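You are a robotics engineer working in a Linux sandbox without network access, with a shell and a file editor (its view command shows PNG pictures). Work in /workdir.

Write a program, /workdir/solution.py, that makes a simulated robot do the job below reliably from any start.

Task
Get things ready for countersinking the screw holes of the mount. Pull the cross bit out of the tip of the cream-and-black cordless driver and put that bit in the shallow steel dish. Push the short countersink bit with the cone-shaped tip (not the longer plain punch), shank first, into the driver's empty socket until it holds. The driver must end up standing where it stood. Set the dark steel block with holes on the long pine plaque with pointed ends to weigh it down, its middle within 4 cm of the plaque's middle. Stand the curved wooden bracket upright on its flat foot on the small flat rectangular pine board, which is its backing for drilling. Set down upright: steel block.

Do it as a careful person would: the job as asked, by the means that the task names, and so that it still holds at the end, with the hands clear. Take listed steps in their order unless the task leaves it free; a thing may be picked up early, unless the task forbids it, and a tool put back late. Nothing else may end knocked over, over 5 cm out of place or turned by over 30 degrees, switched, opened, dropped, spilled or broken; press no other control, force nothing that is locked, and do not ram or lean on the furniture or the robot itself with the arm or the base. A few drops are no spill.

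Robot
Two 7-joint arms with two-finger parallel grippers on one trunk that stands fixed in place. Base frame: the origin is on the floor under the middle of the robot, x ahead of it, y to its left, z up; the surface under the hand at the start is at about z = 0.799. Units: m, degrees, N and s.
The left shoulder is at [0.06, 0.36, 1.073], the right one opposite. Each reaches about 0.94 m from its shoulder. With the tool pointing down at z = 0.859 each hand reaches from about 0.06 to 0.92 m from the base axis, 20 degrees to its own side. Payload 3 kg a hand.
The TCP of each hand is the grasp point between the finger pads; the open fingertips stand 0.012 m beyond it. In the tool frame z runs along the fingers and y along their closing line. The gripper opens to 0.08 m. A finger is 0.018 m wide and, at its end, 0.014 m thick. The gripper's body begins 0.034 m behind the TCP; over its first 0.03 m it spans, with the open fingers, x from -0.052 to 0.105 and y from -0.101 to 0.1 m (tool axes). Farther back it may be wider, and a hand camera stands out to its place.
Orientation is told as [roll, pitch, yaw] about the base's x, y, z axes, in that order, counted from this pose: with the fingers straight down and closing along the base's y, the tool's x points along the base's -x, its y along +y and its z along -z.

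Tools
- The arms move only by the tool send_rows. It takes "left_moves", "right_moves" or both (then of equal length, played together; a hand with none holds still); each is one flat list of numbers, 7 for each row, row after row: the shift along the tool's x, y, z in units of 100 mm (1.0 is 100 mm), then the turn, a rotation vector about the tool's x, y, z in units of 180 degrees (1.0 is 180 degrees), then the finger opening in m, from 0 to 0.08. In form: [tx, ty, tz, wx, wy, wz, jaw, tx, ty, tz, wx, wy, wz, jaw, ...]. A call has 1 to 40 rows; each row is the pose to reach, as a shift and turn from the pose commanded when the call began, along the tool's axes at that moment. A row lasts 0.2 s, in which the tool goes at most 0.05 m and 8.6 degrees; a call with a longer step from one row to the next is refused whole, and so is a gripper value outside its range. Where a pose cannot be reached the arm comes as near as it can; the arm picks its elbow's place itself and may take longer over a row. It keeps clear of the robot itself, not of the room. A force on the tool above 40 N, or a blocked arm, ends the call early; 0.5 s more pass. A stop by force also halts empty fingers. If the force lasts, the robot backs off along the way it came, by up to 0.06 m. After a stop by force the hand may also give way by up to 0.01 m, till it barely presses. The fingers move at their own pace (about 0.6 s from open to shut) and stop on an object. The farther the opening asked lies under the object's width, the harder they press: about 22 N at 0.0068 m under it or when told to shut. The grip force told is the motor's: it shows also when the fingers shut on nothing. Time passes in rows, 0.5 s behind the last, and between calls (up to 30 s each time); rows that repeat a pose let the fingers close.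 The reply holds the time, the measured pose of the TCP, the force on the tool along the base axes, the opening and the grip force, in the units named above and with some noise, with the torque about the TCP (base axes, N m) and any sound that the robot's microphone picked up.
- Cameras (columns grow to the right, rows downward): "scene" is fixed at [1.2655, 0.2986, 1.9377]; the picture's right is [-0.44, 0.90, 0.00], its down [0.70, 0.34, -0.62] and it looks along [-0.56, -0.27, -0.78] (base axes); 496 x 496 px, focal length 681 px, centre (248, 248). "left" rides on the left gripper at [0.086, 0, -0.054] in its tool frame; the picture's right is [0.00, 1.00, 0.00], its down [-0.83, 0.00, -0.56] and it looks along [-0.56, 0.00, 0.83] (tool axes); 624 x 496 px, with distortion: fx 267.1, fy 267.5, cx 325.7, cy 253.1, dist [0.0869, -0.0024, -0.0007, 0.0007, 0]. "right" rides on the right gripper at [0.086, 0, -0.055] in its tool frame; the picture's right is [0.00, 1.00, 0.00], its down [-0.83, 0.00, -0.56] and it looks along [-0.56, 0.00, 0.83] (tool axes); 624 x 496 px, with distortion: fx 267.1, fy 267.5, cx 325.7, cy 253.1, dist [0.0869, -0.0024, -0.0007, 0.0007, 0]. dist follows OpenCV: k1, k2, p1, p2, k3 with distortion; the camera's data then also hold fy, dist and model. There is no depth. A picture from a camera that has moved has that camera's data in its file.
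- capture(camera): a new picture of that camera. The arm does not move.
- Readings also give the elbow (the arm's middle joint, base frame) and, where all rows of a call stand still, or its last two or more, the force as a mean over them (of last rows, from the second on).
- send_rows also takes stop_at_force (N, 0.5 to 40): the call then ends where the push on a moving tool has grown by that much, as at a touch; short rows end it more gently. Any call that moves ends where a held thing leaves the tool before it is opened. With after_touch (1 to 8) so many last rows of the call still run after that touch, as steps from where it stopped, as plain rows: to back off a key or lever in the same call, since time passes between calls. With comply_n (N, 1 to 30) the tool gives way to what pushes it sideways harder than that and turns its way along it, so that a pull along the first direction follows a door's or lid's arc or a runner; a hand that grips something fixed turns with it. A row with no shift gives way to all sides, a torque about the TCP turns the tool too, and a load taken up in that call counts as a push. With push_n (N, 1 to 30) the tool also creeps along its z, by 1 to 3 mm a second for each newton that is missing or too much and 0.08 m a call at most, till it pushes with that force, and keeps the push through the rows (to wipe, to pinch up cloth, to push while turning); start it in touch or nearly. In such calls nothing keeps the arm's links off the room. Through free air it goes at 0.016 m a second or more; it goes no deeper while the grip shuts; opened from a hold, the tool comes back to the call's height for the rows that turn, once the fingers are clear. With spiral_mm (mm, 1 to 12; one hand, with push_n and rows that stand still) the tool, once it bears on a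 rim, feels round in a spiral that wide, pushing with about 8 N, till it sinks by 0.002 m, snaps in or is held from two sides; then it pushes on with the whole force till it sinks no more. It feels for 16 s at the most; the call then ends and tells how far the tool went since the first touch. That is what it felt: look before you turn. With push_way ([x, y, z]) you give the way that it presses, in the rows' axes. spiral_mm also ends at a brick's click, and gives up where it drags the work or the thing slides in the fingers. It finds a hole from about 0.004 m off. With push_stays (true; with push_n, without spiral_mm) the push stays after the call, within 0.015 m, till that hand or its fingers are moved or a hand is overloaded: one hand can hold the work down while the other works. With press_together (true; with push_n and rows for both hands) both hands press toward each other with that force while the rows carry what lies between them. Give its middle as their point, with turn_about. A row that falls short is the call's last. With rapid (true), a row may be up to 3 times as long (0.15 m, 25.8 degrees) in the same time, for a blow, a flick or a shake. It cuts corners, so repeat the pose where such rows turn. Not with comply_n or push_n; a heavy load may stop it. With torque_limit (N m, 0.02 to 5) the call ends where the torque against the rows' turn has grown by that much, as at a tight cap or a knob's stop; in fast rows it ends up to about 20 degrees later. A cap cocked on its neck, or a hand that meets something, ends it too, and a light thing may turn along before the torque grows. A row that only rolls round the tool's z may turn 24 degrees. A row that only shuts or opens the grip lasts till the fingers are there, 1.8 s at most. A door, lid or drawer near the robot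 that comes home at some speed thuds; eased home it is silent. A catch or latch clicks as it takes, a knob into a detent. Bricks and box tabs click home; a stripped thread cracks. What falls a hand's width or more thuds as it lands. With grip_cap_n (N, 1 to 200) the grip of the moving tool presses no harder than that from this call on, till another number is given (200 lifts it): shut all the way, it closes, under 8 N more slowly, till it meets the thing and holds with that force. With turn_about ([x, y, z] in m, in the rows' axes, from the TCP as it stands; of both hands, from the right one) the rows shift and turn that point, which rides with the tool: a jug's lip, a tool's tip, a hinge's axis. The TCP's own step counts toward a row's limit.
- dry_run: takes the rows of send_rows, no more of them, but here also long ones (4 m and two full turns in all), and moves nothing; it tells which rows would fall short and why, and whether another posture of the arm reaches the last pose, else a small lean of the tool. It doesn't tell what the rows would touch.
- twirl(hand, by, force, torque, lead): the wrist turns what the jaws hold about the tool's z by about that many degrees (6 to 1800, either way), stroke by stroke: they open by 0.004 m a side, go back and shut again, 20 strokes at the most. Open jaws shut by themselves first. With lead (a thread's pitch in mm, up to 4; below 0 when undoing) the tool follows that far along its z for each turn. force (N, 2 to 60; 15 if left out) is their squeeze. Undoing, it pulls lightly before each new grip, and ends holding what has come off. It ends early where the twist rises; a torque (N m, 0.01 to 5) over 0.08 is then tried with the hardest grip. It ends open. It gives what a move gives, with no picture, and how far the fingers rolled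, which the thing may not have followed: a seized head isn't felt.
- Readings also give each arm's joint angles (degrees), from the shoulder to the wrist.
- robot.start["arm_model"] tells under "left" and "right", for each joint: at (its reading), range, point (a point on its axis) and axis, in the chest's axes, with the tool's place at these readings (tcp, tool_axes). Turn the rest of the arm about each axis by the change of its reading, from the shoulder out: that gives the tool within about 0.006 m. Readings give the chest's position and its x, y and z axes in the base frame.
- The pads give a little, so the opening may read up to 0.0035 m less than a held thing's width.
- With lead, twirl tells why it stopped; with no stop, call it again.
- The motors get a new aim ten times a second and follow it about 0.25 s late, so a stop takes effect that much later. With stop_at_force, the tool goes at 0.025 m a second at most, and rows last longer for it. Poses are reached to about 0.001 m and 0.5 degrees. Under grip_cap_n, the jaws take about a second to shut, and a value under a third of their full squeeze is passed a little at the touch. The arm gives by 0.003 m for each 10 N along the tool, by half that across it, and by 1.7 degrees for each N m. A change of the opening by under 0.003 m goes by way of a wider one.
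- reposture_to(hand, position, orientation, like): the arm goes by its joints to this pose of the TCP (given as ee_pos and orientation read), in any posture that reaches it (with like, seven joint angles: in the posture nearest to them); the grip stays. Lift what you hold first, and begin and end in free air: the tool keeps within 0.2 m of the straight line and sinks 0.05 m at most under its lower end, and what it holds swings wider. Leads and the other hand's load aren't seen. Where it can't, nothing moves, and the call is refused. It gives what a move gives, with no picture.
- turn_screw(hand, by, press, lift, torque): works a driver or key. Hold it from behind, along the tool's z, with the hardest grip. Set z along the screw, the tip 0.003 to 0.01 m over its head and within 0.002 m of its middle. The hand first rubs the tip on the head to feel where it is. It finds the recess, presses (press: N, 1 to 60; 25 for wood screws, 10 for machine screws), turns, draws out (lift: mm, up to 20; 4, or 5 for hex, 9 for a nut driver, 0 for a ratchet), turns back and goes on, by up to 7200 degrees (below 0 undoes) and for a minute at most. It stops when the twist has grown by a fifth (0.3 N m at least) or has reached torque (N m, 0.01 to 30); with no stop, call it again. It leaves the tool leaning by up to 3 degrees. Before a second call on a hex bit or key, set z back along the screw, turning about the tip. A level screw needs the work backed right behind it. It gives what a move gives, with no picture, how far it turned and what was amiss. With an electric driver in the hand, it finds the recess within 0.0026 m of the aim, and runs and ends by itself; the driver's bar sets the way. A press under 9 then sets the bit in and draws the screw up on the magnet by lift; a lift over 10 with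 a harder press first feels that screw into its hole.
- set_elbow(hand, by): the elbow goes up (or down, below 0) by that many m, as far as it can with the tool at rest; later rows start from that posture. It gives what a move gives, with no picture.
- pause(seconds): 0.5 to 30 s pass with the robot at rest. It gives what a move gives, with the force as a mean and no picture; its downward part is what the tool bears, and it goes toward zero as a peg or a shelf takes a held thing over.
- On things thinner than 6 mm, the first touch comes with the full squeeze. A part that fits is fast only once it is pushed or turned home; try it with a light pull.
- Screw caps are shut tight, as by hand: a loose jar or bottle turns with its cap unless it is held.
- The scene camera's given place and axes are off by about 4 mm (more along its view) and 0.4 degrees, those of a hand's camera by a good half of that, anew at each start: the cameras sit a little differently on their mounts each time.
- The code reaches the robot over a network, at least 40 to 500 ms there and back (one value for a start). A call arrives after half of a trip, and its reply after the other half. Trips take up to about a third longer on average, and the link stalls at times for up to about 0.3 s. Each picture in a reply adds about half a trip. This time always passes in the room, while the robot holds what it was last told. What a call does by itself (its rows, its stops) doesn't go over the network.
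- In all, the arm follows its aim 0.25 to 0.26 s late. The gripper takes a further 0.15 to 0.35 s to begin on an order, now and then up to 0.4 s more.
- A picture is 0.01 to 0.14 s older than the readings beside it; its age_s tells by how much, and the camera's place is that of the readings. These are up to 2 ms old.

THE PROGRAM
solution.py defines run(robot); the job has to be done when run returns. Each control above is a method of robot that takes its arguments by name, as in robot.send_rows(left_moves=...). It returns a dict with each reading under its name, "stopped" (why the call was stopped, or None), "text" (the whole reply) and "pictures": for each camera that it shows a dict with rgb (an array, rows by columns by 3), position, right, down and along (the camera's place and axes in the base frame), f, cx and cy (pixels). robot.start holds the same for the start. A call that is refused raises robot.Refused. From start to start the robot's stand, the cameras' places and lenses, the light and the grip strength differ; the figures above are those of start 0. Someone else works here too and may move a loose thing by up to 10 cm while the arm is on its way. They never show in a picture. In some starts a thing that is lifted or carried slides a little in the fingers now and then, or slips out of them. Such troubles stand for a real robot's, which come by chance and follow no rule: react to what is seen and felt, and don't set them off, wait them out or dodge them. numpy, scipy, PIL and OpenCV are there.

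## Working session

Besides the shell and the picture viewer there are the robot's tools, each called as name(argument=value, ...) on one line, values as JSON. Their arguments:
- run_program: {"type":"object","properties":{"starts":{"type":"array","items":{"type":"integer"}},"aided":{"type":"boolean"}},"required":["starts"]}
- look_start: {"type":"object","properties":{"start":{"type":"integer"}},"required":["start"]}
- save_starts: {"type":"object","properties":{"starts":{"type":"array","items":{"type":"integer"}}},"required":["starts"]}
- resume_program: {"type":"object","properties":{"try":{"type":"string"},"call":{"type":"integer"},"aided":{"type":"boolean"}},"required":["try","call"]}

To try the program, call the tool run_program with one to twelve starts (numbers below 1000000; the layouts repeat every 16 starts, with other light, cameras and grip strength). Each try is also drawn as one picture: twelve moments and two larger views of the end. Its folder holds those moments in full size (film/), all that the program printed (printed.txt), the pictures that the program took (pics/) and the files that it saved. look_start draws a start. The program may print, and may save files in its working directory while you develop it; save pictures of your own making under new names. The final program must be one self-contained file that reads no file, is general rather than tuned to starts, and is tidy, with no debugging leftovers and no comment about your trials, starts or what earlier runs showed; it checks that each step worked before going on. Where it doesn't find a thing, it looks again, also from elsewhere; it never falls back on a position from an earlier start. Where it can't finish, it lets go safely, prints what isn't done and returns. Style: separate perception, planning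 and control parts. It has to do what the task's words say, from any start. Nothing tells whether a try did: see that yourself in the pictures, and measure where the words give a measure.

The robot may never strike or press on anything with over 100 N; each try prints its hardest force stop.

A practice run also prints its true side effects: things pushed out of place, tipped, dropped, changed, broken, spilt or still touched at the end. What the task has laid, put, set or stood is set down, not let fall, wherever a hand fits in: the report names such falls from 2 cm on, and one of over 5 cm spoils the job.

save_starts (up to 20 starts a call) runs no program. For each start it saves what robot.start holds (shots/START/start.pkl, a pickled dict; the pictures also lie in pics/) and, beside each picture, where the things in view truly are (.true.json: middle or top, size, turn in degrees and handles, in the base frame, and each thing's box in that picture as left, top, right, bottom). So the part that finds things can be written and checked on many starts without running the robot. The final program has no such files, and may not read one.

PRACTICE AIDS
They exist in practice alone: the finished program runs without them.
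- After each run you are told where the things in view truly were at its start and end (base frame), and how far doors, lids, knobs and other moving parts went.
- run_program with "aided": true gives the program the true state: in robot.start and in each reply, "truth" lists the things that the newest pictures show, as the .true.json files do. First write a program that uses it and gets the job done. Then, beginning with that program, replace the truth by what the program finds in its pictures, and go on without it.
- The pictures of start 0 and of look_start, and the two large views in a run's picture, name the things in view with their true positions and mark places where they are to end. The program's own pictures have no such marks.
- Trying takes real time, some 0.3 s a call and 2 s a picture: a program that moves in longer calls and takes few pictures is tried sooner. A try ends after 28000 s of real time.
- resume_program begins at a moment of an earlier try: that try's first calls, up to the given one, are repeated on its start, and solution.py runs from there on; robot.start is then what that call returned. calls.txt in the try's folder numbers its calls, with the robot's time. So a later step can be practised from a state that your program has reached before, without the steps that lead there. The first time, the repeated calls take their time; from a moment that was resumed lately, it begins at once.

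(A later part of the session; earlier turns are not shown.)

run_program(starts=[1,2,3,4,5,6,7,8,9,10,11,12], aided=true)

```text
start 1: the program ran to its end; ended at 191 s after 139 calls; force stops 0; side effects: none; picture: runs/012_start1/film.png
truly, at the start (base frame, m): driver socket middle [0.65, -0.12, 1.0], turned to 0.0 degrees (shut 0.0, open 360.0); steel dish top [0.62, -0.28, 0.801], turned -90.0 degrees; countersink bit middle [0.672, 0.108, 0.805], turned 101.0 degrees; steel setup block middle [0.602, 0.268, 0.827], turned -55.0 degrees; pine plaque middle [0.538, 0.099, 0.811], turned -90.0 degrees; wooden bracket middle [0.683, 0.267, 0.838], turned 11.0 degrees; pine blank middle [0.4, 0.2, 0.812], turned -90.0 degrees; cross bit middle [0.65, -0.12, 1.021], turned -90.0 degrees; driver forward button middle [0.65, -0.143, 0.954], slid to -0.0 (shut 0.0, open 0.003); driver reverse button middle [0.65, -0.143, 0.934], slid to -0.0 (shut 0.0, open 0.003); cordless driver middle [0.65, -0.12, 0.894], turned -90.0 degrees; cutting mat middle [0.566, 0.107, 0.8], turned -90.0 degrees; slotted pine stand middle [0.853, 0.285, 0.843], turned -90.0 degrees
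truly, at the end (base frame, m): driver socket middle [0.65, -0.12, 1.0], turned to 0.3 degrees (shut 0.0, open 360.0); steel dish top [0.621, -0.281, 0.801], turned -90.0 degrees; countersink bit middle [0.65, -0.12, 1.02], turned 94.0 degrees; steel setup block middle [0.539, 0.099, 0.846], turned 0.0 degrees; pine plaque middle [0.538, 0.099, 0.811], turned -90.0 degrees; wooden bracket middle [0.397, 0.2, 0.857], turned 0.0 degrees; pine blank middle [0.4, 0.2, 0.812], turned -90.0 degrees; cutting mat middle [0.566, 0.107, 0.8], turned -90.0 degrees; centre punch middle [0.458, -0.022, 0.806], turned 42.0 degrees; driver forward button middle [0.65, -0.143, 0.954], slid to -0.0 (shut 0.0, open 0.003); driver reverse button middle [0.65, -0.143, 0.934], slid to -0.0 (shut 0.0, open 0.003); sanding block middle [0.55, -0.43, 0.814], turned -20.0 degrees; cordless driver middle [0.65, -0.12, 0.894], turned -90.0 degrees; cross bit middle [0.609, -0.291, 0.806], turned -67.0 degrees; steel dish middle [0.621, -0.281, 0.807], turned -90.0 degrees; paste wax tin lid middle [0.69, -0.46, 0.83], turned -90.0 degrees
truly, parts that move: driver socket turns from 0 (shut) to 360 (open) degrees: 0 at the start, 0 to 0.3 on the way, 0.3 at the end; driver forward button slides from 0 (shut) to 3 (open) mm: -0 at the start, -0 to -0 on the way, -0 at the end; driver reverse button slides from 0 (shut) to 3 (open) mm: -0 at the start, -0 to -0 on the way, -0 at the end; screw case catch turns from 0 (shut) to 80 (open) degrees: -0 at the start, -0 to -0 on the way, -0 at the end; screw case lid turns from 0 (shut) to 115 (open) degrees: -0 at the start, -0 to -0 on the way, -0 at the end

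start 2: the program ran to its end; ended at 156 s after 136 calls; force stops 0; side effects: none; picture: runs/012_start2/film.png
truly, at the start (base frame, m): driver socket middle [0.65, -0.17, 1.0], turned to 0.0 degrees (shut 0.0, open 360.0); steel dish top [0.62, -0.33, 0.801], turned -90.0 degrees; countersink bit middle [0.672, 0.058, 0.805], turned 101.0 degrees; steel setup block middle [0.602, 0.218, 0.827], turned -55.0 degrees; pine plaque middle [0.538, 0.049, 0.811], turned -90.0 degrees; wooden bracket middle [0.683, 0.217, 0.838], turned 11.0 degrees; pine blank middle [0.4, 0.15, 0.812], turned -90.0 degrees; cross bit middle [0.65, -0.17, 1.021], turned -90.0 degrees; driver forward button middle [0.65, -0.193, 0.954], slid to -0.0 (shut 0.0, open 0.003); driver reverse button middle [0.65, -0.193, 0.934], slid to -0.0 (shut 0.0, open 0.003); cordless driver middle [0.65, -0.17, 0.894], turned -90.0 degrees; blue screwdriver middle [0.414, -0.282, 0.815], turned 26.0 degrees; steel dish middle [0.62, -0.33, 0.807], turned -90.0 degrees; centre punch middle [0.458, -0.072, 0.806], turned 42.0 degrees; sanding block middle [0.55, -0.48, 0.814], turned -20.0 degrees; slotted pine stand middle [0.853, 0.235, 0.843], turned -90.0 degrees
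truly, at the end (base frame, m): driver socket middle [0.65, -0.17, 1.0], turned to -0.2 degrees (shut 0.0, open 360.0); steel dish top [0.62, -0.33, 0.801], turned -90.0 degrees; countersink bit middle [0.65, -0.17, 1.02], turned 88.0 degrees; steel setup block middle [0.537, 0.051, 0.846], turned 0.0 degrees; pine plaque middle [0.538, 0.049, 0.811], turned -90.0 degrees; wooden bracket middle [0.4, 0.148, 0.857], turned 0.0 degrees; pine blank middle [0.4, 0.15, 0.812], turned -90.0 degrees; cutting mat middle [0.566, 0.057, 0.8], turned -90.0 degrees; centre punch middle [0.458, -0.072, 0.806], turned 42.0 degrees; driver forward button middle [0.65, -0.193, 0.954], slid to -0.0 (shut 0.0, open 0.003); driver reverse button middle [0.65, -0.193, 0.934], slid to -0.0 (shut 0.0, open 0.003); cordless driver middle [0.65, -0.17, 0.894], turned -90.0 degrees; cross bit middle [0.612, -0.341, 0.806], turned -63.0 degrees; sanding block middle [0.55, -0.48, 0.814], turned -20.0 degrees; blue screwdriver middle [0.414, -0.282, 0.815], turned 26.0 degrees; steel dish middle [0.62, -0.33, 0.807], turned -90.0 degrees
truly, parts that move: driver socket turns from 0 (shut) to 360 (open) degrees: 0 at the start, -0.2 to 0 on the way, -0.2 at the end; driver forward button slides from 0 (shut) to 3 (open) mm: -0 at the start, -0 to -0 on the way, -0 at the end; driver reverse button slides from 0 (shut) to 3 (open) mm: -0 at the start, -0 to -0 on the way, -0 at the end; screw case catch turns from 0 (shut) to 80 (open) degrees: -0 at the start, -0 to -0 on the way, -0 at the end; screw case lid turns from 0 (shut) to 115 (open) degrees: -0 at the start, -0 to -0 on the way, -0 at the end

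start 3: the program ran to its end; ended at 162 s after 133 calls; force stops 0; side effects: none; picture: runs/012_start3/film.png
truly, at the start (base frame, m): driver socket middle [0.7, -0.17, 1.0], turned to 0.0 degrees (shut 0.0, open 360.0); steel dish top [0.67, -0.33, 0.801], turned -90.0 degrees; countersink bit middle [0.722, 0.058, 0.805], turned 101.0 degrees; steel setup block middle [0.652, 0.218, 0.827], turned -55.0 degrees; pine plaque middle [0.588, 0.049, 0.811], turned -90.0 degrees; wooden bracket middle [0.733, 0.217, 0.838], turned 11.0 degrees; pine blank middle [0.45, 0.15, 0.812], turned -90.0 degrees; cross bit middle [0.7, -0.17, 1.021], turned -90.0 degrees; driver forward button middle [0.7, -0.193, 0.954], slid to -0.0 (shut 0.0, open 0.003); driver reverse button middle [0.7, -0.193, 0.934], slid to -0.0 (shut 0.0, open 0.003); cordless driver middle [0.7, -0.17, 0.894], turned -90.0 degrees; steel dish middle [0.67, -0.33, 0.807], turned -90.0 degrees; sanding block middle [0.6, -0.48, 0.814], turned -20.0 degrees; blue screwdriver middle [0.464, -0.282, 0.815], turned 26.0 degrees; paste wax tin lid middle [0.74, -0.51, 0.83], turned -90.0 degrees; paste wax tin middle [0.74, -0.51, 0.816], turned -90.0 degrees
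truly, at the end (base frame, m): driver socket middle [0.7, -0.17, 1.0], turned to -0.4 degrees (shut 0.0, open 360.0); steel dish top [0.67, -0.33, 0.801], turned -90.0 degrees; countersink bit middle [0.7, -0.17, 1.02], turned 90.0 degrees; steel setup block middle [0.588, 0.049, 0.846], turned 0.0 degrees; pine plaque middle [0.588, 0.049, 0.811], turned -90.0 degrees; wooden bracket middle [0.451, 0.149, 0.857], turned 0.0 degrees; pine blank middle [0.45, 0.15, 0.812], turned -90.0 degrees; cutting mat middle [0.616, 0.057, 0.8], turned -90.0 degrees; centre punch middle [0.508, -0.072, 0.806], turned 42.0 degrees; driver forward button middle [0.7, -0.193, 0.954], slid to -0.0 (shut 0.0, open 0.003); driver reverse button middle [0.7, -0.193, 0.934], slid to -0.0 (shut 0.0, open 0.003); blue screwdriver middle [0.464, -0.282, 0.815], turned 26.0 degrees; cordless driver middle [0.7, -0.17, 0.894], turned -90.0 degrees; sanding block middle [0.6, -0.48, 0.814], turned -20.0 degrees; cross bit middle [0.657, -0.332, 0.806], turned 46.0 degrees; steel dish middle [0.67, -0.33, 0.807], turned -90.0 degrees
truly, parts that move: driver socket turns from 0 (shut) to 360 (open) degrees: 0 at the start, -0.4 to 0 on the way, -0.4 at the end; driver forward button slides from 0 (shut) to 3 (open) mm: -0 at the start, -0 to -0 on the way, -0 at the end; driver reverse button slides from 0 (shut) to 3 (open) mm: -0 at the start, -0 to -0 on the way, -0 at the end; screw case catch turns from 0 (shut) to 80 (open) degrees: -0 at the start, -0 to -0 on the way, -0 at the end; screw case lid turns from 0 (shut) to 115 (open) degrees: -0 at the start, -0 to -0 on the way, -0 at the end

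start 4: the program ran to its end; ended at 150 s after 135 calls; force stops 0; side effects: none; picture: runs/012_start4/film.png
truly, at the start (base frame, m): driver socket middle [0.65, -0.12, 1.0], turned to 0.0 degrees (shut 0.0, open 360.0); steel dish top [0.62, -0.28, 0.801], turned -90.0 degrees; countersink bit middle [0.672, 0.108, 0.805], turned 101.0 degrees; steel setup block middle [0.602, 0.268, 0.827], turned -55.0 degrees; pine plaque middle [0.538, 0.099, 0.811], turned -90.0 degrees; wooden bracket middle [0.683, 0.267, 0.838], turned 11.0 degrees; pine blank middle [0.4, 0.2, 0.812], turned -90.0 degrees; cross bit middle [0.65, -0.12, 1.021], turned -90.0 degrees; driver forward button middle [0.65, -0.143, 0.954], slid to -0.0 (shut 0.0, open 0.003); cordless driver middle [0.65, -0.12, 0.894], turned -90.0 degrees; steel dish middle [0.62, -0.28, 0.807], turned -90.0 degrees
truly, at the end (base frame, m): driver socket middle [0.65, -0.12, 1.0], turned to 0.1 degrees (shut 0.0, open 360.0); steel dish top [0.621, -0.281, 0.801], turned -90.0 degrees; countersink bit middle [0.65, -0.12, 1.02], turned 91.0 degrees; steel setup block middle [0.54, 0.098, 0.846], turned 0.0 degrees; pine plaque middle [0.538, 0.099, 0.811], turned -90.0 degrees; wooden bracket middle [0.401, 0.198, 0.857], turned 0.0 degrees; pine blank middle [0.4, 0.2, 0.812], turned -90.0 degrees; cutting mat middle [0.566, 0.107, 0.8], turned -90.0 degrees; centre punch middle [0.458, -0.022, 0.806], turned 42.0 degrees; driver forward button middle [0.65, -0.143, 0.954], slid to -0.0 (shut 0.0, open 0.003); driver reverse button middle [0.65, -0.143, 0.934], slid to -0.0 (shut 0.0, open 0.003); sanding block middle [0.55, -0.43, 0.814], turned -20.0 degrees; cordless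 driver middle [0.65, -0.12, 0.894], turned -90.0 degrees; cross bit middle [0.612, -0.285, 0.807], turned -60.0 degrees; steel dish middle [0.621, -0.281, 0.807], turned -90.0 degrees; paste wax tin lid middle [0.69, -0.46, 0.83], turned -90.0 degrees
truly, parts that move: driver socket turns from 0 (shut) to 360 (open) degrees: 0 at the start, 0 to 0.1 on the way, 0.1 at the end; driver forward button slides from 0 (shut) to 3 (open) mm: -0 at the start, -0 to -0 on the way, -0 at the end; screw case catch turns from 0 (shut) to 80 (open) degrees: -0 at the start, -0 to -0 on the way, -0 at the end; screw case lid turns from 0 (shut) to 115 (open) degrees: -0 at the start, -0 to -0 on the way, -0 at the end; driver reverse button slides from 0 (shut) to 3 (open) mm: -0 at the start, -0 to -0 on the way, -0 at the end

start 5: the program ran to its end; ended at 182 s after 127 calls; force stops 0; side effects: none; picture: runs/012_start5/film.png
truly, at the start (base frame, m): driver socket middle [0.65, -0.17, 1.0], turned to 0.0 degrees (shut 0.0, open 360.0); steel dish top [0.62, -0.33, 0.801], turned -90.0 degrees; countersink bit middle [0.672, 0.058, 0.805], turned 101.0 degrees; steel setup block middle [0.602, 0.218, 0.827], turned -55.0 degrees; pine plaque middle [0.538, 0.049, 0.811], turned -90.0 degrees; wooden bracket middle [0.683, 0.217, 0.838], turned 11.0 degrees; pine blank middle [0.4, 0.15, 0.812], turned -90.0 degrees; cross bit middle [0.65, -0.17, 1.021], turned -90.0 degrees; driver forward button middle [0.65, -0.193, 0.954], slid to -0.0 (shut 0.0, open 0.003); driver reverse button middle [0.65, -0.193, 0.934], slid to -0.0 (shut 0.0, open 0.003); cordless driver middle [0.65, -0.17, 0.894], turned -90.0 degrees; blue screwdriver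 middle [0.414, -0.282, 0.815], turned 26.0 degrees; steel dish middle [0.62, -0.33, 0.807], turned -90.0 degrees
truly, at the end (base frame, m): driver socket middle [0.649, -0.171, 1.0], turned to 0.0 degrees (shut 0.0, open 360.0); steel dish top [0.62, -0.33, 0.801], turned -90.0 degrees; countersink bit middle [0.649, -0.171, 1.02], turned 93.0 degrees; steel setup block middle [0.536, 0.048, 0.846], turned 0.0 degrees; pine plaque middle [0.538, 0.049, 0.811], turned -90.0 degrees; wooden bracket middle [0.398, 0.152, 0.857], turned 0.0 degrees; pine blank middle [0.4, 0.15, 0.812], turned -90.0 degrees; cutting mat middle [0.566, 0.057, 0.8], turned -90.0 degrees; centre punch middle [0.458, -0.072, 0.806], turned 42.0 degrees; driver forward button middle [0.649, -0.193, 0.954], slid to -0.0 (shut 0.0, open 0.003); driver reverse button middle [0.649, -0.193, 0.934], slid to -0.0 (shut 0.0, open 0.003); cordless driver middle [0.649, -0.171, 0.894], turned -90.0 degrees; cross bit middle [0.61, -0.337, 0.807], turned -66.0 degrees; sanding block middle [0.55, -0.48, 0.814], turned -20.0 degrees; blue screwdriver middle [0.414, -0.282, 0.815], turned 26.0 degrees; steel dish middle [0.62, -0.33, 0.807], turned -90.0 degrees
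truly, parts that move: driver socket turns from 0 (shut) to 360 (open) degrees: 0 at the start, 0 to 0 on the way, 0 at the end; driver forward button slides from 0 (shut) to 3 (open) mm: -0 at the start, -0 to -0 on the way, -0 at the end; driver reverse button slides from 0 (shut) to 3 (open) mm: -0 at the start, -0 to -0 on the way, -0 at the end; screw case catch turns from 0 (shut) to 80 (open) degrees: -0 at the start, -0 to -0 on the way, -0 at the end; screw case lid turns from 0 (shut) to 115 (open) degrees: -0 at the start, -0 to -0 on the way, -0 at the end

start 6: the program ran to its end; ended at 78 s after 61 calls; force stops 0; side effects: none; picture: runs/012_start6/film.png
truly, at the start (base frame, m): driver socket middle [0.7, -0.17, 1.0], turned to 0.0 degrees (shut 0.0, open 360.0); steel dish top [0.67, -0.33, 0.801], turned -90.0 degrees; countersink bit middle [0.722, 0.058, 0.805], turned 101.0 degrees; steel setup block middle [0.652, 0.218, 0.827], turned -55.0 degrees; pine plaque middle [0.588, 0.049, 0.811], turned -90.0 degrees; wooden bracket middle [0.733, 0.217, 0.838], turned 11.0 degrees; pine blank middle [0.45, 0.15, 0.812], turned -90.0 degrees; cross bit middle [0.7, -0.17, 1.021], turned -90.0 degrees; driver forward button middle [0.7, -0.193, 0.954], slid to -0.0 (shut 0.0, open 0.003); driver reverse button middle [0.7, -0.193, 0.934], slid to -0.0 (shut 0.0, open 0.003); cordless driver middle [0.7, -0.17, 0.894], turned -90.0 degrees; steel dish middle [0.67, -0.33, 0.807], turned -90.0 degrees
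truly, at the end (base frame, m): driver socket middle [0.7, -0.17, 1.0], turned to -0.0 degrees (shut 0.0, open 360.0); steel dish top [0.67, -0.33, 0.801], turned -90.0 degrees; countersink bit middle [0.722, 0.059, 1.126], turned -164.0 degrees; steel setup block middle [0.652, 0.218, 0.827], turned -55.0 degrees; pine plaque middle [0.588, 0.049, 0.811], turned -90.0 degrees; wooden bracket middle [0.733, 0.217, 0.838], turned 11.0 degrees; pine blank middle [0.45, 0.15, 0.812], turned -90.0 degrees; driver forward button middle [0.7, -0.192, 0.954], slid to -0.0 (shut 0.0, open 0.003); driver reverse button middle [0.7, -0.192, 0.934], slid to -0.0 (shut 0.0, open 0.003); cordless driver middle [0.7, -0.17, 0.894], turned -90.0 degrees; screw case catch middle [0.826, -0.01, 0.817], turned to -0.0 degrees (shut 0.0, open 80.0); screw case lid middle [0.859, 0.026, 0.82], turned to -0.0 degrees (shut 0.0, open 115.0); cutting mat middle [0.616, 0.057, 0.8], turned -90.0 degrees; wood screw middle [0.856, 0.016, 0.807], turned -83.0 degrees; clear screw case middle [0.858, 0.027, 0.809], turned -90.0 degrees; wood screw middle [0.856, 0.003, 0.807], turned -90.0 degrees
truly, parts that move: driver socket turns from 0 (shut) to 360 (open) degrees: 0 at the start, 0 to 0 on the way, -0 at the end; driver forward button slides from 0 (shut) to 3 (open) mm: -0 at the start, -0 to -0 on the way, -0 at the end; driver reverse button slides from 0 (shut) to 3 (open) mm: -0 at the start, -0 to -0 on the way, -0 at the end; screw case catch turns from 0 (shut) to 80 (open) degrees: -0 at the start, -0 to -0 on the way, -0 at the end; screw case lid turns from 0 (shut) to 115 (open) degrees: -0 at the start, -0 to -0 on the way, -0 at the end

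start 7: the program ran to its end; ended at 185 s after 137 calls; force stops 0; side effects: none; picture: runs/012_start7/film.png
truly, at the start (base frame, m): driver socket middle [0.65, -0.12, 1.0], turned to 0.0 degrees (shut 0.0, open 360.0); steel dish top [0.62, -0.28, 0.801], turned -90.0 degrees; countersink bit middle [0.672, 0.108, 0.805], turned 101.0 degrees; steel setup block middle [0.602, 0.268, 0.827], turned -55.0 degrees; pine plaque middle [0.538, 0.099, 0.811], turned -90.0 degrees; wooden bracket middle [0.683, 0.267, 0.838], turned 11.0 degrees; pine blank middle [0.4, 0.2, 0.812], turned -90.0 degrees; cross bit middle [0.65, -0.12, 1.021], turned -90.0 degrees; driver forward button middle [0.65, -0.143, 0.954], slid to -0.0 (shut 0.0, open 0.003); driver reverse button middle [0.65, -0.143, 0.934], slid to -0.0 (shut 0.0, open 0.003); cordless driver middle [0.65, -0.12, 0.894], turned -90.0 degrees; steel dish middle [0.62, -0.28, 0.807], turned -90.0 degrees; cutting mat middle [0.566, 0.107, 0.8], turned -90.0 degrees; slotted pine stand middle [0.853, 0.285, 0.843], turned -90.0 degrees; screw case lid middle [0.809, 0.076, 0.82], turned to -0.0 degrees (shut 0.0, open 115.0); blue screwdriver middle [0.414, -0.232, 0.815], turned 26.0 degrees
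truly, at the end (base frame, m): driver socket middle [0.65, -0.12, 1.0], turned to 0.2 degrees (shut 0.0, open 360.0); steel dish top [0.62, -0.28, 0.801], turned -90.0 degrees; countersink bit middle [0.65, -0.12, 1.02], turned 94.0 degrees; steel setup block middle [0.538, 0.1, 0.846], turned 0.0 degrees; pine plaque middle [0.538, 0.099, 0.811], turned -90.0 degrees; wooden bracket middle [0.398, 0.199, 0.857], turned 0.0 degrees; pine blank middle [0.4, 0.2, 0.812], turned -90.0 degrees; cutting mat middle [0.566, 0.107, 0.8], turned -90.0 degrees; centre punch middle [0.458, -0.022, 0.806], turned 42.0 degrees; driver forward button middle [0.65, -0.143, 0.954], slid to -0.0 (shut 0.0, open 0.003); driver reverse button middle [0.65, -0.143, 0.934], slid to -0.0 (shut 0.0, open 0.003); sanding block middle [0.55, -0.43, 0.814], turned -20.0 degrees; cordless driver middle [0.65, -0.12, 0.894], turned -91.0 degrees; cross bit middle [0.607, -0.28, 0.806], turned 115.0 degrees; steel dish middle [0.62, -0.28, 0.807], turned -90.0 degrees; paste wax tin lid middle [0.69, -0.46, 0.83], turned -90.0 degrees
truly, parts that move: driver socket turns from 0 (shut) to 360 (open) degrees: 0 at the start, 0 to 0.2 on the way, 0.2 at the end; driver forward button slides from 0 (shut) to 3 (open) mm: -0 at the start, -0 to -0 on the way, -0 at the end; driver reverse button slides from 0 (shut) to 3 (open) mm: -0 at the start, -0 to -0 on the way, -0 at the end; screw case lid turns from 0 (shut) to 115 (open) degrees: -0 at the start, -0 to -0 on the way, -0 at the end; screw case catch turns from 0 (shut) to 80 (open) degrees: -0 at the start, -0 to -0 on the way, -0 at the end

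start 8: the program ran to its end; ended at 200 s after 132 calls; force stops 0; side effects: none; picture: runs/012_start8/film.png
truly, at the start (base frame, m): driver socket middle [0.65, -0.17, 1.0], turned to 0.0 degrees (shut 0.0, open 360.0); steel dish top [0.62, -0.33, 0.801], turned -90.0 degrees; countersink bit middle [0.672, 0.058, 0.805], turned 101.0 degrees; steel setup block middle [0.602, 0.218, 0.827], turned -55.0 degrees; pine plaque middle [0.538, 0.049, 0.811], turned -90.0 degrees; wooden bracket middle [0.683, 0.217, 0.838], turned 11.0 degrees; pine blank middle [0.4, 0.15, 0.812], turned -90.0 degrees; cross bit middle [0.65, -0.17, 1.021], turned -90.0 degrees; driver forward button middle [0.65, -0.193, 0.954], slid to -0.0 (shut 0.0, open 0.003); driver reverse button middle [0.65, -0.193, 0.934], slid to -0.0 (shut 0.0, open 0.003); cordless driver middle [0.65, -0.17, 0.894], turned -90.0 degrees; steel dish middle [0.62, -0.33, 0.807], turned -90.0 degrees; blue screwdriver middle [0.414, -0.282, 0.815], turned 26.0 degrees; centre punch middle [0.458, -0.072, 0.806], turned 42.0 degrees; screw case catch middle [0.776, -0.01, 0.817], turned to -0.0 degrees (shut 0.0, open 80.0)
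truly, at the end (base frame, m): driver socket middle [0.65, -0.169, 1.0], turned to -0.8 degrees (shut 0.0, open 360.0); steel dish top [0.62, -0.33, 0.801], turned -90.0 degrees; countersink bit middle [0.65, -0.169, 1.02], turned 92.0 degrees; steel setup block middle [0.539, 0.047, 0.846], turned 0.0 degrees; pine plaque middle [0.538, 0.049, 0.811], turned -90.0 degrees; wooden bracket middle [0.399, 0.151, 0.857], turned 0.0 degrees; pine blank middle [0.4, 0.15, 0.812], turned -90.0 degrees; cutting mat middle [0.566, 0.057, 0.8], turned -90.0 degrees; centre punch middle [0.458, -0.072, 0.806], turned 42.0 degrees; driver forward button middle [0.649, -0.192, 0.954], slid to -0.0 (shut 0.0, open 0.003); driver reverse button middle [0.649, -0.192, 0.934], slid to -0.0 (shut 0.0, open 0.003); cordless driver middle [0.65, -0.169, 0.894], turned -90.0 degrees; cross bit middle [0.612, -0.342, 0.806], turned -63.0 degrees; sanding block middle [0.55, -0.48, 0.814], turned -20.0 degrees; blue screwdriver middle [0.414, -0.282, 0.815], turned 26.0 degrees; steel dish middle [0.62, -0.33, 0.807], turned -90.0 degrees
truly, parts that move: driver socket turns from 0 (shut) to 360 (open) degrees: 0 at the start, -0.8 to 0 on the way, -0.8 at the end; driver forward button slides from 0 (shut) to 3 (open) mm: -0 at the start, -0 to -0 on the way, -0 at the end; driver reverse button slides from 0 (shut) to 3 (open) mm: -0 at the start, -0 to -0 on the way, -0 at the end; screw case catch turns from 0 (shut) to 80 (open) degrees: -0 at the start, -0 to -0 on the way, -0 at the end; screw case lid turns from 0 (shut) to 115 (open) degrees: -0 at the start, -0 to -0 on the way, -0 at the end

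start 9: the program ran to its end; ended at 66 s after 59 calls; force stops 0; side effects: none; picture: runs/012_start9/film.png
truly, at the start (base frame, m): driver socket middle [0.7, -0.17, 1.0], turned to 0.0 degrees (shut 0.0, open 360.0); steel dish top [0.67, -0.33, 0.801], turned -90.0 degrees; countersink bit middle [0.722, 0.058, 0.805], turned 101.0 degrees; steel setup block middle [0.652, 0.218, 0.827], turned -55.0 degrees; pine plaque middle [0.588, 0.049, 0.811], turned -90.0 degrees; wooden bracket middle [0.733, 0.217, 0.838], turned 11.0 degrees; pine blank middle [0.45, 0.15, 0.812], turned -90.0 degrees; cross bit middle [0.7, -0.17, 1.021], turned -90.0 degrees; driver forward button middle [0.7, -0.193, 0.954], slid to -0.0 (shut 0.0, open 0.003); driver reverse button middle [0.7, -0.193, 0.934], slid to -0.0 (shut 0.0, open 0.003); cordless driver middle [0.7, -0.17, 0.894], turned -90.0 degrees; steel dish middle [0.67, -0.33, 0.807], turned -90.0 degrees
truly, at the end (base frame, m): driver socket middle [0.7, -0.169, 1.0], turned to -0.0 degrees (shut 0.0, open 360.0); steel dish top [0.67, -0.33, 0.801], turned -90.0 degrees; countersink bit middle [0.721, 0.057, 1.127], turned -164.0 degrees; steel setup block middle [0.652, 0.218, 0.827], turned -55.0 degrees; pine plaque middle [0.588, 0.049, 0.811], turned -90.0 degrees; wooden bracket middle [0.733, 0.217, 0.838], turned 11.0 degrees; pine blank middle [0.45, 0.15, 0.812], turned -90.0 degrees; driver forward button middle [0.7, -0.192, 0.954], slid to -0.0 (shut 0.0, open 0.003); driver reverse button middle [0.7, -0.192, 0.934], slid to -0.0 (shut 0.0, open 0.003); cordless driver middle [0.7, -0.169, 0.894], turned -90.0 degrees; screw case catch middle [0.826, -0.01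, 0.817], turned to -0.0 degrees (shut 0.0, open 80.0); screw case lid middle [0.859, 0.026, 0.82], turned to -0.0 degrees (shut 0.0, open 115.0); cutting mat middle [0.616, 0.057, 0.8], turned -90.0 degrees; wood screw middle [0.856, 0.016, 0.807], turned -83.0 degrees; clear screw case middle [0.858, 0.027, 0.809], turned -90.0 degrees; wood screw middle [0.856, 0.003, 0.807], turned -90.0 degrees
truly, parts that move: driver socket turns from 0 (shut) to 360 (open) degrees: 0 at the start, -0.1 to 0 on the way, -0 at the end; driver forward button slides from 0 (shut) to 3 (open) mm: -0 at the start, -0 to -0 on the way, -0 at the end; driver reverse button slides from 0 (shut) to 3 (open) mm: -0 at the start, -0 to -0 on the way, -0 at the end; screw case catch turns from 0 (shut) to 80 (open) degrees: -0 at the start, -0 to -0 on the way, -0 at the end; screw case lid turns from 0 (shut) to 115 (open) degrees: -0 at the start, -0 to -0 on the way, -0 at the end

start 10: the program ran to its end; ended at 193 s after 137 calls; force stops 0; side effects: none; picture: runs/012_start10/film.png
truly, at the start (base frame, m): driver socket middle [0.65, -0.12, 1.0], turned to 0.0 degrees (shut 0.0, open 360.0); steel dish top [0.62, -0.28, 0.801], turned -90.0 degrees; countersink bit middle [0.672, 0.108, 0.805], turned 101.0 degrees; steel setup block middle [0.602, 0.268, 0.827], turned -55.0 degrees; pine plaque middle [0.538, 0.099, 0.811], turned -90.0 degrees; wooden bracket middle [0.683, 0.267, 0.838], turned 11.0 degrees; pine blank middle [0.4, 0.2, 0.812], turned -90.0 degrees; cross bit middle [0.65, -0.12, 1.021], turned -90.0 degrees; driver forward button middle [0.65, -0.143, 0.954], slid to -0.0 (shut 0.0, open 0.003); driver reverse button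 middle [0.65, -0.143, 0.934], slid to -0.0 (shut 0.0, open 0.003); cordless driver middle [0.65, -0.12, 0.894], turned -90.0 degrees; blue screwdriver middle [0.414, -0.232, 0.815], turned 26.0 degrees; steel dish middle [0.62, -0.28, 0.807], turned -90.0 degrees; centre punch middle [0.458, -0.022, 0.806], turned 42.0 degrees
truly, at the end (base frame, m): driver socket middle [0.65, -0.12, 1.0], turned to 0.0 degrees (shut 0.0, open 360.0); steel dish top [0.62, -0.28, 0.801], turned -90.0 degrees; countersink bit middle [0.65, -0.12, 1.02], turned 92.0 degrees; steel setup block middle [0.538, 0.1, 0.846], turned 0.0 degrees; pine plaque middle [0.538, 0.099, 0.811], turned -90.0 degrees; wooden bracket middle [0.4, 0.204, 0.857], turned 0.0 degrees; pine blank middle [0.4, 0.2, 0.812], turned -90.0 degrees; cutting mat middle [0.566, 0.107, 0.8], turned -90.0 degrees; centre punch middle [0.458, -0.022, 0.806], turned 42.0 degrees; driver forward button middle [0.65, -0.143, 0.954], slid to -0.0 (shut 0.0, open 0.003); driver reverse button middle [0.65, -0.143, 0.934], slid to -0.0 (shut 0.0, open 0.003); sanding block middle [0.55, -0.43, 0.814], turned -20.0 degrees; cordless driver middle [0.65, -0.12, 0.894], turned -91.0 degrees; cross bit middle [0.609, -0.284, 0.807], turned -55.0 degrees; steel dish middle [0.62, -0.28, 0.807], turned -90.0 degrees; paste wax tin lid middle [0.69, -0.46, 0.83], turned -90.0 degrees
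truly, parts that move: driver socket turns from 0 (shut) to 360 (open) degrees: 0 at the start, 0 to 0 on the way, 0 at the end; driver forward button slides from 0 (shut) to 3 (open) mm: -0 at the start, -0 to -0 on the way, -0 at the end; driver reverse button slides from 0 (shut) to 3 (open) mm: -0 at the start, -0 to -0 on the way, -0 at the end; screw case catch turns from 0 (shut) to 80 (open) degrees: -0 at the start, -0 to -0 on the way, -0 at the end; screw case lid turns from 0 (shut) to 115 (open) degrees: -0 at the start, -0 to -0 on the way, -0 at the end

start 11: the program ran to its end; ended at 150 s after 131 calls; force stops 0; side effects: none; picture: runs/012_start11/film.png
truly, at the start (base frame, m): driver socket middle [0.65, -0.17, 1.0], turned to 0.0 degrees (shut 0.0, open 360.0); steel dish top [0.62, -0.33, 0.801], turned -90.0 degrees; countersink bit middle [0.672, 0.058, 0.805], turned 101.0 degrees; steel setup block middle [0.602, 0.218, 0.827], turned -55.0 degrees; pine plaque middle [0.538, 0.049, 0.811], turned -90.0 degrees; wooden bracket middle [0.683, 0.217, 0.838], turned 11.0 degrees; pine blank middle [0.4, 0.15, 0.812], turned -90.0 degrees; cross bit middle [0.65, -0.17, 1.021], turned -90.0 degrees; driver forward button middle [0.65, -0.193, 0.954], slid to -0.0 (shut 0.0, open 0.003); driver reverse button middle [0.65, -0.193, 0.934], slid to -0.0 (shut 0.0, open 0.003); cordless driver middle [0.65, -0.17, 0.894], turned -90.0 degrees; blue screwdriver middle [0.414, -0.282, 0.815], turned 26.0 degrees; steel dish middle [0.62, -0.33, 0.807], turned -90.0 degrees; centre punch middle [0.458, -0.072, 0.806], turned 42.0 degrees; cutting mat middle [0.566, 0.057, 0.8], turned -90.0 degrees; sanding block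 middle [0.55, -0.48, 0.814], turned -20.0 degrees
truly, at the end (base frame, m): driver socket middle [0.65, -0.17, 1.0], turned to 0.0 degrees (shut 0.0, open 360.0); steel dish top [0.62, -0.33, 0.801], turned -90.0 degrees; countersink bit middle [0.65, -0.17, 1.02], turned 90.0 degrees; steel setup block middle [0.538, 0.049, 0.846], turned 0.0 degrees; pine plaque middle [0.538, 0.049, 0.811], turned -90.0 degrees; wooden bracket middle [0.399, 0.15, 0.857], turned 0.0 degrees; pine blank middle [0.4, 0.15, 0.812], turned -90.0 degrees; cutting mat middle [0.566, 0.057, 0.8], turned -90.0 degrees; centre punch middle [0.458, -0.072, 0.806], turned 42.0 degrees; driver forward button middle [0.65, -0.193, 0.954], slid to -0.0 (shut 0.0, open 0.003); driver reverse button middle [0.65, -0.193, 0.934], slid to -0.0 (shut 0.0, open 0.003); cordless driver middle [0.65, -0.17, 0.894], turned -90.0 degrees; cross bit middle [0.611, -0.337, 0.807], turned -64.0 degrees; sanding block middle [0.55, -0.48, 0.814], turned -20.0 degrees; blue screwdriver middle [0.414, -0.282, 0.815], turned 26.0 degrees; steel dish middle [0.62, -0.33, 0.807], turned -90.0 degrees
truly, parts that move: driver socket turns from 0 (shut) to 360 (open) degrees: 0 at the start, -0.1 to 0 on the way, 0 at the end; driver forward button slides from 0 (shut) to 3 (open) mm: -0 at the start, -0 to -0 on the way, -0 at the end; driver reverse button slides from 0 (shut) to 3 (open) mm: -0 at the start, -0 to -0 on the way, -0 at the end; screw case catch turns from 0 (shut) to 80 (open) degrees: -0 at the start, -0 to -0 on the way, -0 at the end; screw case lid turns from 0 (shut) to 115 (open) degrees: -0 at the start, -0 to -0 on the way, -0 at the end

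start 12: the program ran to its end; ended at 172 s after 138 calls; force stops 0; side effects: none; picture: runs/012_start12/film.png
truly, at the start (base frame, m): driver socket middle [0.65, -0.12, 1.0], turned to 0.0 degrees (shut 0.0, open 360.0); steel dish top [0.62, -0.28, 0.801], turned -90.0 degrees; countersink bit middle [0.672, 0.108, 0.805], turned 101.0 degrees; steel setup block middle [0.602, 0.268, 0.827], turned -55.0 degrees; pine plaque middle [0.538, 0.099, 0.811], turned -90.0 degrees; wooden bracket middle [0.683, 0.267, 0.838], turned 11.0 degrees; pine blank middle [0.4, 0.2, 0.812], turned -90.0 degrees; cross bit middle [0.65, -0.12, 1.021], turned -90.0 degrees; driver forward button middle [0.65, -0.143, 0.954], slid to -0.0 (shut 0.0, open 0.003); driver reverse button middle [0.65, -0.143, 0.934], slid to -0.0 (shut 0.0, open 0.003); cordless driver middle [0.65, -0.12, 0.894], turned -90.0 degrees; blue screwdriver middle [0.414, -0.232, 0.815], turned 26.0 degrees; centre punch middle [0.458, -0.022, 0.806], turned 42.0 degrees; steel dish middle [0.62, -0.28, 0.807], turned -90.0 degrees
truly, at the end (base frame, m): driver socket middle [0.65, -0.12, 1.0], turned to -0.4 degrees (shut 0.0, open 360.0); steel dish top [0.62, -0.28, 0.801], turned -90.0 degrees; countersink bit middle [0.65, -0.12, 1.019], turned 119.0 degrees; steel setup block middle [0.539, 0.099, 0.846], turned 0.0 degrees; pine plaque middle [0.538, 0.099, 0.811], turned -90.0 degrees; wooden bracket middle [0.398, 0.201, 0.857], turned 0.0 degrees; pine blank middle [0.4, 0.2, 0.812], turned -90.0 degrees; cutting mat middle [0.566, 0.107, 0.8], turned -90.0 degrees; centre punch middle [0.458, -0.022, 0.806], turned 42.0 degrees; driver forward button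 middle [0.65, -0.143, 0.954], slid to -0.0 (shut 0.0, open 0.003); driver reverse button middle [0.65, -0.143, 0.934], slid to -0.0 (shut 0.0, open 0.003); sanding block middle [0.55, -0.43, 0.814], turned -20.0 degrees; cordless driver middle [0.65, -0.12, 0.894], turned -90.0 degrees; cross bit middle [0.608, -0.286, 0.807], turned -60.0 degrees; steel dish middle [0.62, -0.28, 0.807], turned -90.0 degrees; paste wax tin lid middle [0.69, -0.46, 0.83], turned -90.0 degrees
truly, parts that move: driver socket turns from 0 (shut) to 360 (open) degrees: 0 at the start, -0.4 to 0.1 on the way, -0.4 at the end; driver forward button slides from 0 (shut) to 3 (open) mm: -0 at the start, -0 to -0 on the way, -0 at the end; driver reverse button slides from 0 (shut) to 3 (open) mm: -0 at the start, -0 to -0 on the way, -0 at the end; screw case catch turns from 0 (shut) to 80 (open) degrees: -0 at the start, -0 to -0 on the way, -0 at the end; screw case lid turns from 0 (shut) to 115 (open) degrees: -0 at the start, -0 to -0 on the way, -0 at the end
```

```bash
cd /workdir; ls runs/012_start1; for s in 1 2 3 4 5 6 7 8 9 10 11 12; do echo "== $s"; f=runs/012_start$s/log.txt; grep -E "MOVED|NOT SEEN|Refused|Error" $f | cut -c1-150; grep HELD $f | awk '{$1="";print}' | sed 's/countersink bit/cs/; s/cross bit/xb/; s/steel setup block/bl/; s/wooden bracket/br/; s/ [0-9.]*$//' | tr -s ' ' | tr '\n' ';' | cut -c1-620; echo; grep -E "heard" $f | grep -v "pop" | sed 's/.*\[.the left tool//' | cut -c1-110; done
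```

```text
calls.txt
film
film.png
log.txt
pics
printed.txt
solution.py
== 1
 pulled xb [11. 0.2 6.4] 0.0061; carry xb [10.5 0.4 6.3] 0.0061; turned xb [10.6 0.2 7.4] 0.0061; grip cs [-4.7 -0.1 8.5] 0.0065; lift1 cs [-4.1 -0.1 8.4] 0.0065; lift2 cs [-4.8 0.4 8.2] 0.0065; turned cs [-5. -0.3 8.9] 0.0065; before cs [-4.9 0.1 8.9] 0.0065; in cs [-4.2 0.2 8.3] 0.0065; grip bl [-0.4 0.1 7. ] 0.0256; lift bl [0.4 0.3 6.6] 0.0256; carry bl [-0.4 -0.4 6.7] 0.0255; grip br [ 3.5 -0.2 16.9] 0.0188; lift br [ 3.8 -0.4 17.2] 0.0188; carry br [ 3.9 0.1 16.5] 0.0188;

 went since the first touch: [-0.0002, 0.0, -0.018]', 'heard: snap'] [-9.8, 46.8, 47.9, 95.8, 85.9, 49.0, 41.8
== 2
 pulled xb [ 9.9 -0.6 6. ] 0.0062; carry xb [10.7 0. 6.7] 0.0062; turned xb [10.2 0.5 6.7] 0.0062; grip cs [-5.8 -0.1 9.3] 0.0065; lift1 cs [-5.2 0.2 9.3] 0.0065; lift2 cs [-5. -0.1 8.5] 0.0065; turned cs [-5.6 0.4 8.4] 0.0065; before cs [-5.8 -0.1 9. ] 0.0065; in cs [-5.5 -0.2 8.3] 0.0065; grip bl [1. 0.6 8.4] 0.0254; lift bl [ 0.6 -0. 8. ] 0.0254; carry bl [1.1 0. 8.1] 0.0254; grip br [ 1.1 0.3 17.3] 0.0187; lift br [ 1.5 0.1 17.1] 0.0187; carry br [ 1.3 -0.1 17. ] 0.0187;

 went since the first touch: [0.001, 0.002, -0.018]', 'heard: snap'] [-4.6, 51.5, 49.3, 89.2, 84.2, 44.5, 43.7
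== 3
 pulled xb [10.3 -0.1 7.1] 0.0062; carry xb [ 9.6 -1.1 7. ] 0.0062; turned xb [9.7 0.3 7. ] 0.0062; grip cs [-5.9 0.3 9.4] 0.0064; lift1 cs [-5. -0.3 8.5] 0.0064; lift2 cs [-5.5 -0. 8.7] 0.0064; turned cs [-5.3 -0.2 9.2] 0.0064; before cs [-5.7 -0.4 8.9] 0.0061; in cs [-5.5 -0.2 8.5] 0.0064; grip bl [1.6 0.1 8.2] 0.0251; lift bl [ 1. -0.3 7.3] 0.0251; carry bl [ 1.2 -0.3 8.2] 0.0251; grip br [ 1.2 0.3 16.4] 0.0185; lift br [ 0.5 0.4 16.3] 0.0185; carry br [ 1. 0.4 16.1] 0.0185;

 went since the first touch: [0.0005, 0.0005, -0.0181]', 'heard: snap'] [1.5, 55.6, 43.1, 77.2, 80.2, 46.8, 50
== 4
 pulled xb [9.4 0.1 7.3] 0.0061; carry xb [ 9.2 -0.6 7.3] 0.0061; turned xb [9.6 0.1 7.1] 0.0061; grip cs [-3.4 -0. 8.5] 0.0063; lift1 cs [-3.1 0.2 8.4] 0.0063; lift2 cs [-3.9 0.1 8.3] 0.0063; turned cs [-3.1 0.2 8.2] 0.0062; before cs [-3.9 -0. 8.8] 0.0062; in cs [-3.2 0.2 9. ] 0.0062; grip bl [-2.4 0.2 10. ] 0.0253; lift bl [-2.2 -0.4 9.7] 0.0253; carry bl [-1.5 -0. 9.6] 0.0253; grip br [-0.3 0.1 18.9] 0.0186; lift br [ 0.2 0.2 18.4] 0.0186; carry br [ 0.3 -0.5 19. ] 0.0186;

 went since the first touch: [-0.0002, -0.0014, -0.0181]', 'heard: snap'] [-9.8, 46.7, 47.9, 96.0, 86.3, 48.9,
== 5
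 pulled xb [10.3 0.2 6.2] 0.0063; carry xb [11.3 -0.2 5.8] 0.0063; turned xb [10. -0.3 6.2] 0.0063; grip cs [-5.8 -0. 8.2] 0.0062; lift1 cs [-6.3 0.3 9. ] 0.0062; lift2 cs [-5.6 -0.7 8.9] 0.0062; turned cs [-5.8 0.3 8.6] 0.0062; before cs [-5.9 0.2 8.8] 0.0062; in cs [-5.9 0.3 8.7] 0.0062; grip bl [ 0.6 -0.5 7.1] 0.0251; lift bl [-0.1 -0.3 6.2] 0.0251; carry bl [ 0.6 -0.5 6.4] 0.0251; grip br [ 3.1 0.5 17.3] 0.0186; lift br [ 3.2 0.5 17.9] 0.0186; carry br [ 4.4 0.2 17. ] 0.0186;

 went since the first touch: [0.0007, -0.0003, -0.018]', 'heard: snap'] [-4.4, 51.4, 49.4, 89.3, 84.5, 44.0, 4
== 6
Refused: it found no way there; nothing moved
 pulled xb [10.1 -0.6 7. ] 0.0063; carry xb [11.1 -0.2 6.4] 0.0063; turned xb [10.8 0. 7.4] 0.0063; grip cs [-5.7 -0.1 8.2] 0.0066; lift1 cs [-6. 0. 9.] 0.0066; lift2 cs [-6. 0. 9.4] 0.0066;

== 7
 pulled xb [11.3 0.3 6.2] 0.0064; carry xb [11.3 -0.2 6.3] 0.0064; turned xb [11.5 -0.5 6.9] 0.0064; grip cs [-6. 0.2 8.2] 0.0062; lift1 cs [-5.6 -0.5 8.9] 0.0062; lift2 cs [-5.6 0.1 8.5] 0.0062; turned cs [-5.9 0.1 8.1] 0.0062; before cs [-5.8 -0.1 8.8] 0.0062; in cs [-5.4 0.2 8.8] 0.0062; grip bl [-0.6 0.2 9.3] 0.0255; lift bl [ 0.1 -0.3 8.5] 0.0255; carry bl [-0. -0.4 8.9] 0.0255; grip br [ 1.8 -0.4 16.5] 0.0187; lift br [ 1.9 -0.1 15.7] 0.0187; carry br [ 2.4 0.3 16.1] 0.0187;

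 went since the first touch: [0.0013, 0.0013, -0.0182]', 'heard: snap'] [-9.8, 46.8, 47.7, 95.6, 85.3, 49.7, 4
== 8
 pulled xb [9.4 0.2 7.5] 0.0064; carry xb [ 8.5 -0.4 6.7] 0.0064; turned xb [ 8.5 -0.2 7.2] 0.0064; grip cs [-4.1 -0.2 9.2] 0.0065; lift1 cs [-3.5 0. 8.9] 0.0065; lift2 cs [-3.9 0.5 9.5] 0.0065; turned cs [-3.3 -0.4 9. ] 0.0065; before cs [-4.2 -0.3 9.2] 0.0065; in cs [-3. 0.8 9.2] 0.0061; grip bl [0.4 0. 9.2] 0.0252; lift bl [-0.1 -0.3 8.1] 0.0251; carry bl [ 0. -0.1 9.1] 0.0252; grip br [ 1.2 0.3 16. ] 0.0186; lift br [ 1. 0.1 15.8] 0.0186; carry br [ 1.2 -0.3 16.3] 0.0186;

 went since the first touch: [0.0004, 0.0008, -0.0187]', 'heard: snap'] [-4.4, 51.6, 48.9, 89.1, 83.8, 44.8, 4
== 9
Refused: it found no way there; nothing moved
 pulled xb [10.5 -0.4 6.1] 0.0062; carry xb [10.3 -0.5 5.7] 0.0062; turned xb [ 9.9 -0.1 6.4] 0.0062; grip cs [-5.4 -0.2 8.5] 0.0065; lift1 cs [-5.2 0.2 8.4] 0.0065; lift2 cs [-5.6 -0.3 9.5] 0.0065;

== 10
 pulled xb [9.6 0.5 8.1] 0.0066; carry xb [ 9.1 -0.3 7.2] 0.0066; turned xb [ 9.1 -0.3 7.5] 0.0062; grip cs [-4. -0.3 8.3] 0.0066; lift1 cs [-3.5 -0.1 8.7] 0.0066; lift2 cs [-4.4 -0.2 8.7] 0.0066; turned cs [-3.6 0.4 9.1] 0.0066; before cs [-3.5 0.1 9. ] 0.0066; in cs [-3.6 0.4 8.6] 0.0066; grip bl [ 0.4 -0.5 8.6] 0.0256; lift bl [-0.1 -0.8 7.9] 0.0256; carry bl [0.5 0.1 8.7] 0.0256; grip br [ 1.2 0.3 17.5] 0.0186; lift br [ 1.2 -0.8 17.6] 0.0186; carry br [ 1.5 0.3 17.6] 0.0186;

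 went since the first touch: [0.0004, 0.0002, -0.0183]', 'heard: snap'] [-10.0, 47.2, 47.9, 95.6, 85.2, 49.6, 
== 11
 pulled xb [10.3 -0.2 6.2] 0.006; carry xb [10.1 0.3 6. ] 0.006; turned xb [10.1 -0.5 7.2] 0.006; grip cs [-3.9 -0.5 8.4] 0.0067; lift1 cs [-3.9 0.8 9. ] 0.0067; lift2 cs [-3.9 0.5 8.7] 0.0067; turned cs [-3.5 0.4 7.6] 0.0067; before cs [-4.1 0.4 8. ] 0.0067; in cs [-3.5 -0.5 8.5] 0.0067; grip bl [ 0.1 -0.3 7.4] 0.0257; lift bl [ 0.1 -0.2 6.8] 0.0257; carry bl [-0.3 0.1 7.9] 0.0257; grip br [ 0.3 -0.1 18.1] 0.0186; lift br [ 0.8 -0.1 18.6] 0.0186; carry br [ 1.2 0.3 18.1] 0.0186;

 went since the first touch: [-0.0009, 0.0001, -0.0182]', 'heard: snap'] [-4.4, 51.6, 49.5, 89.3, 85.0, 43.7, 
== 12
 pulled xb [9.1 0.5 7. ] 0.0064; carry xb [ 9.2 -0.3 7.8] 0.0064; turned xb [10.1 0.4 7.7] 0.0064; grip cs [-3.7 0.4 8.4] 0.0064; lift1 cs [-3.9 -0.2 8.6] 0.0064; lift2 cs [-2.9 -0.7 8.4] 0.0063; turned cs [-2.2 0.1 9. ] 0.0059; before cs [-2.2 -0.1 9. ] 0.0059; in cs [-2.9 -0.4 8.9] 0.0059; grip bl [-0.7 -0.6 9.1] 0.0252; lift bl [-0.5 0. 8.8] 0.0252; carry bl [-0.3 0. 8.2] 0.0252; grip br [ 0.2 -0.6 18.8] 0.0186; lift br [-0.8 -0.2 18.5] 0.0186; carry br [-0.4 -0.1 18.7] 0.0186;
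```

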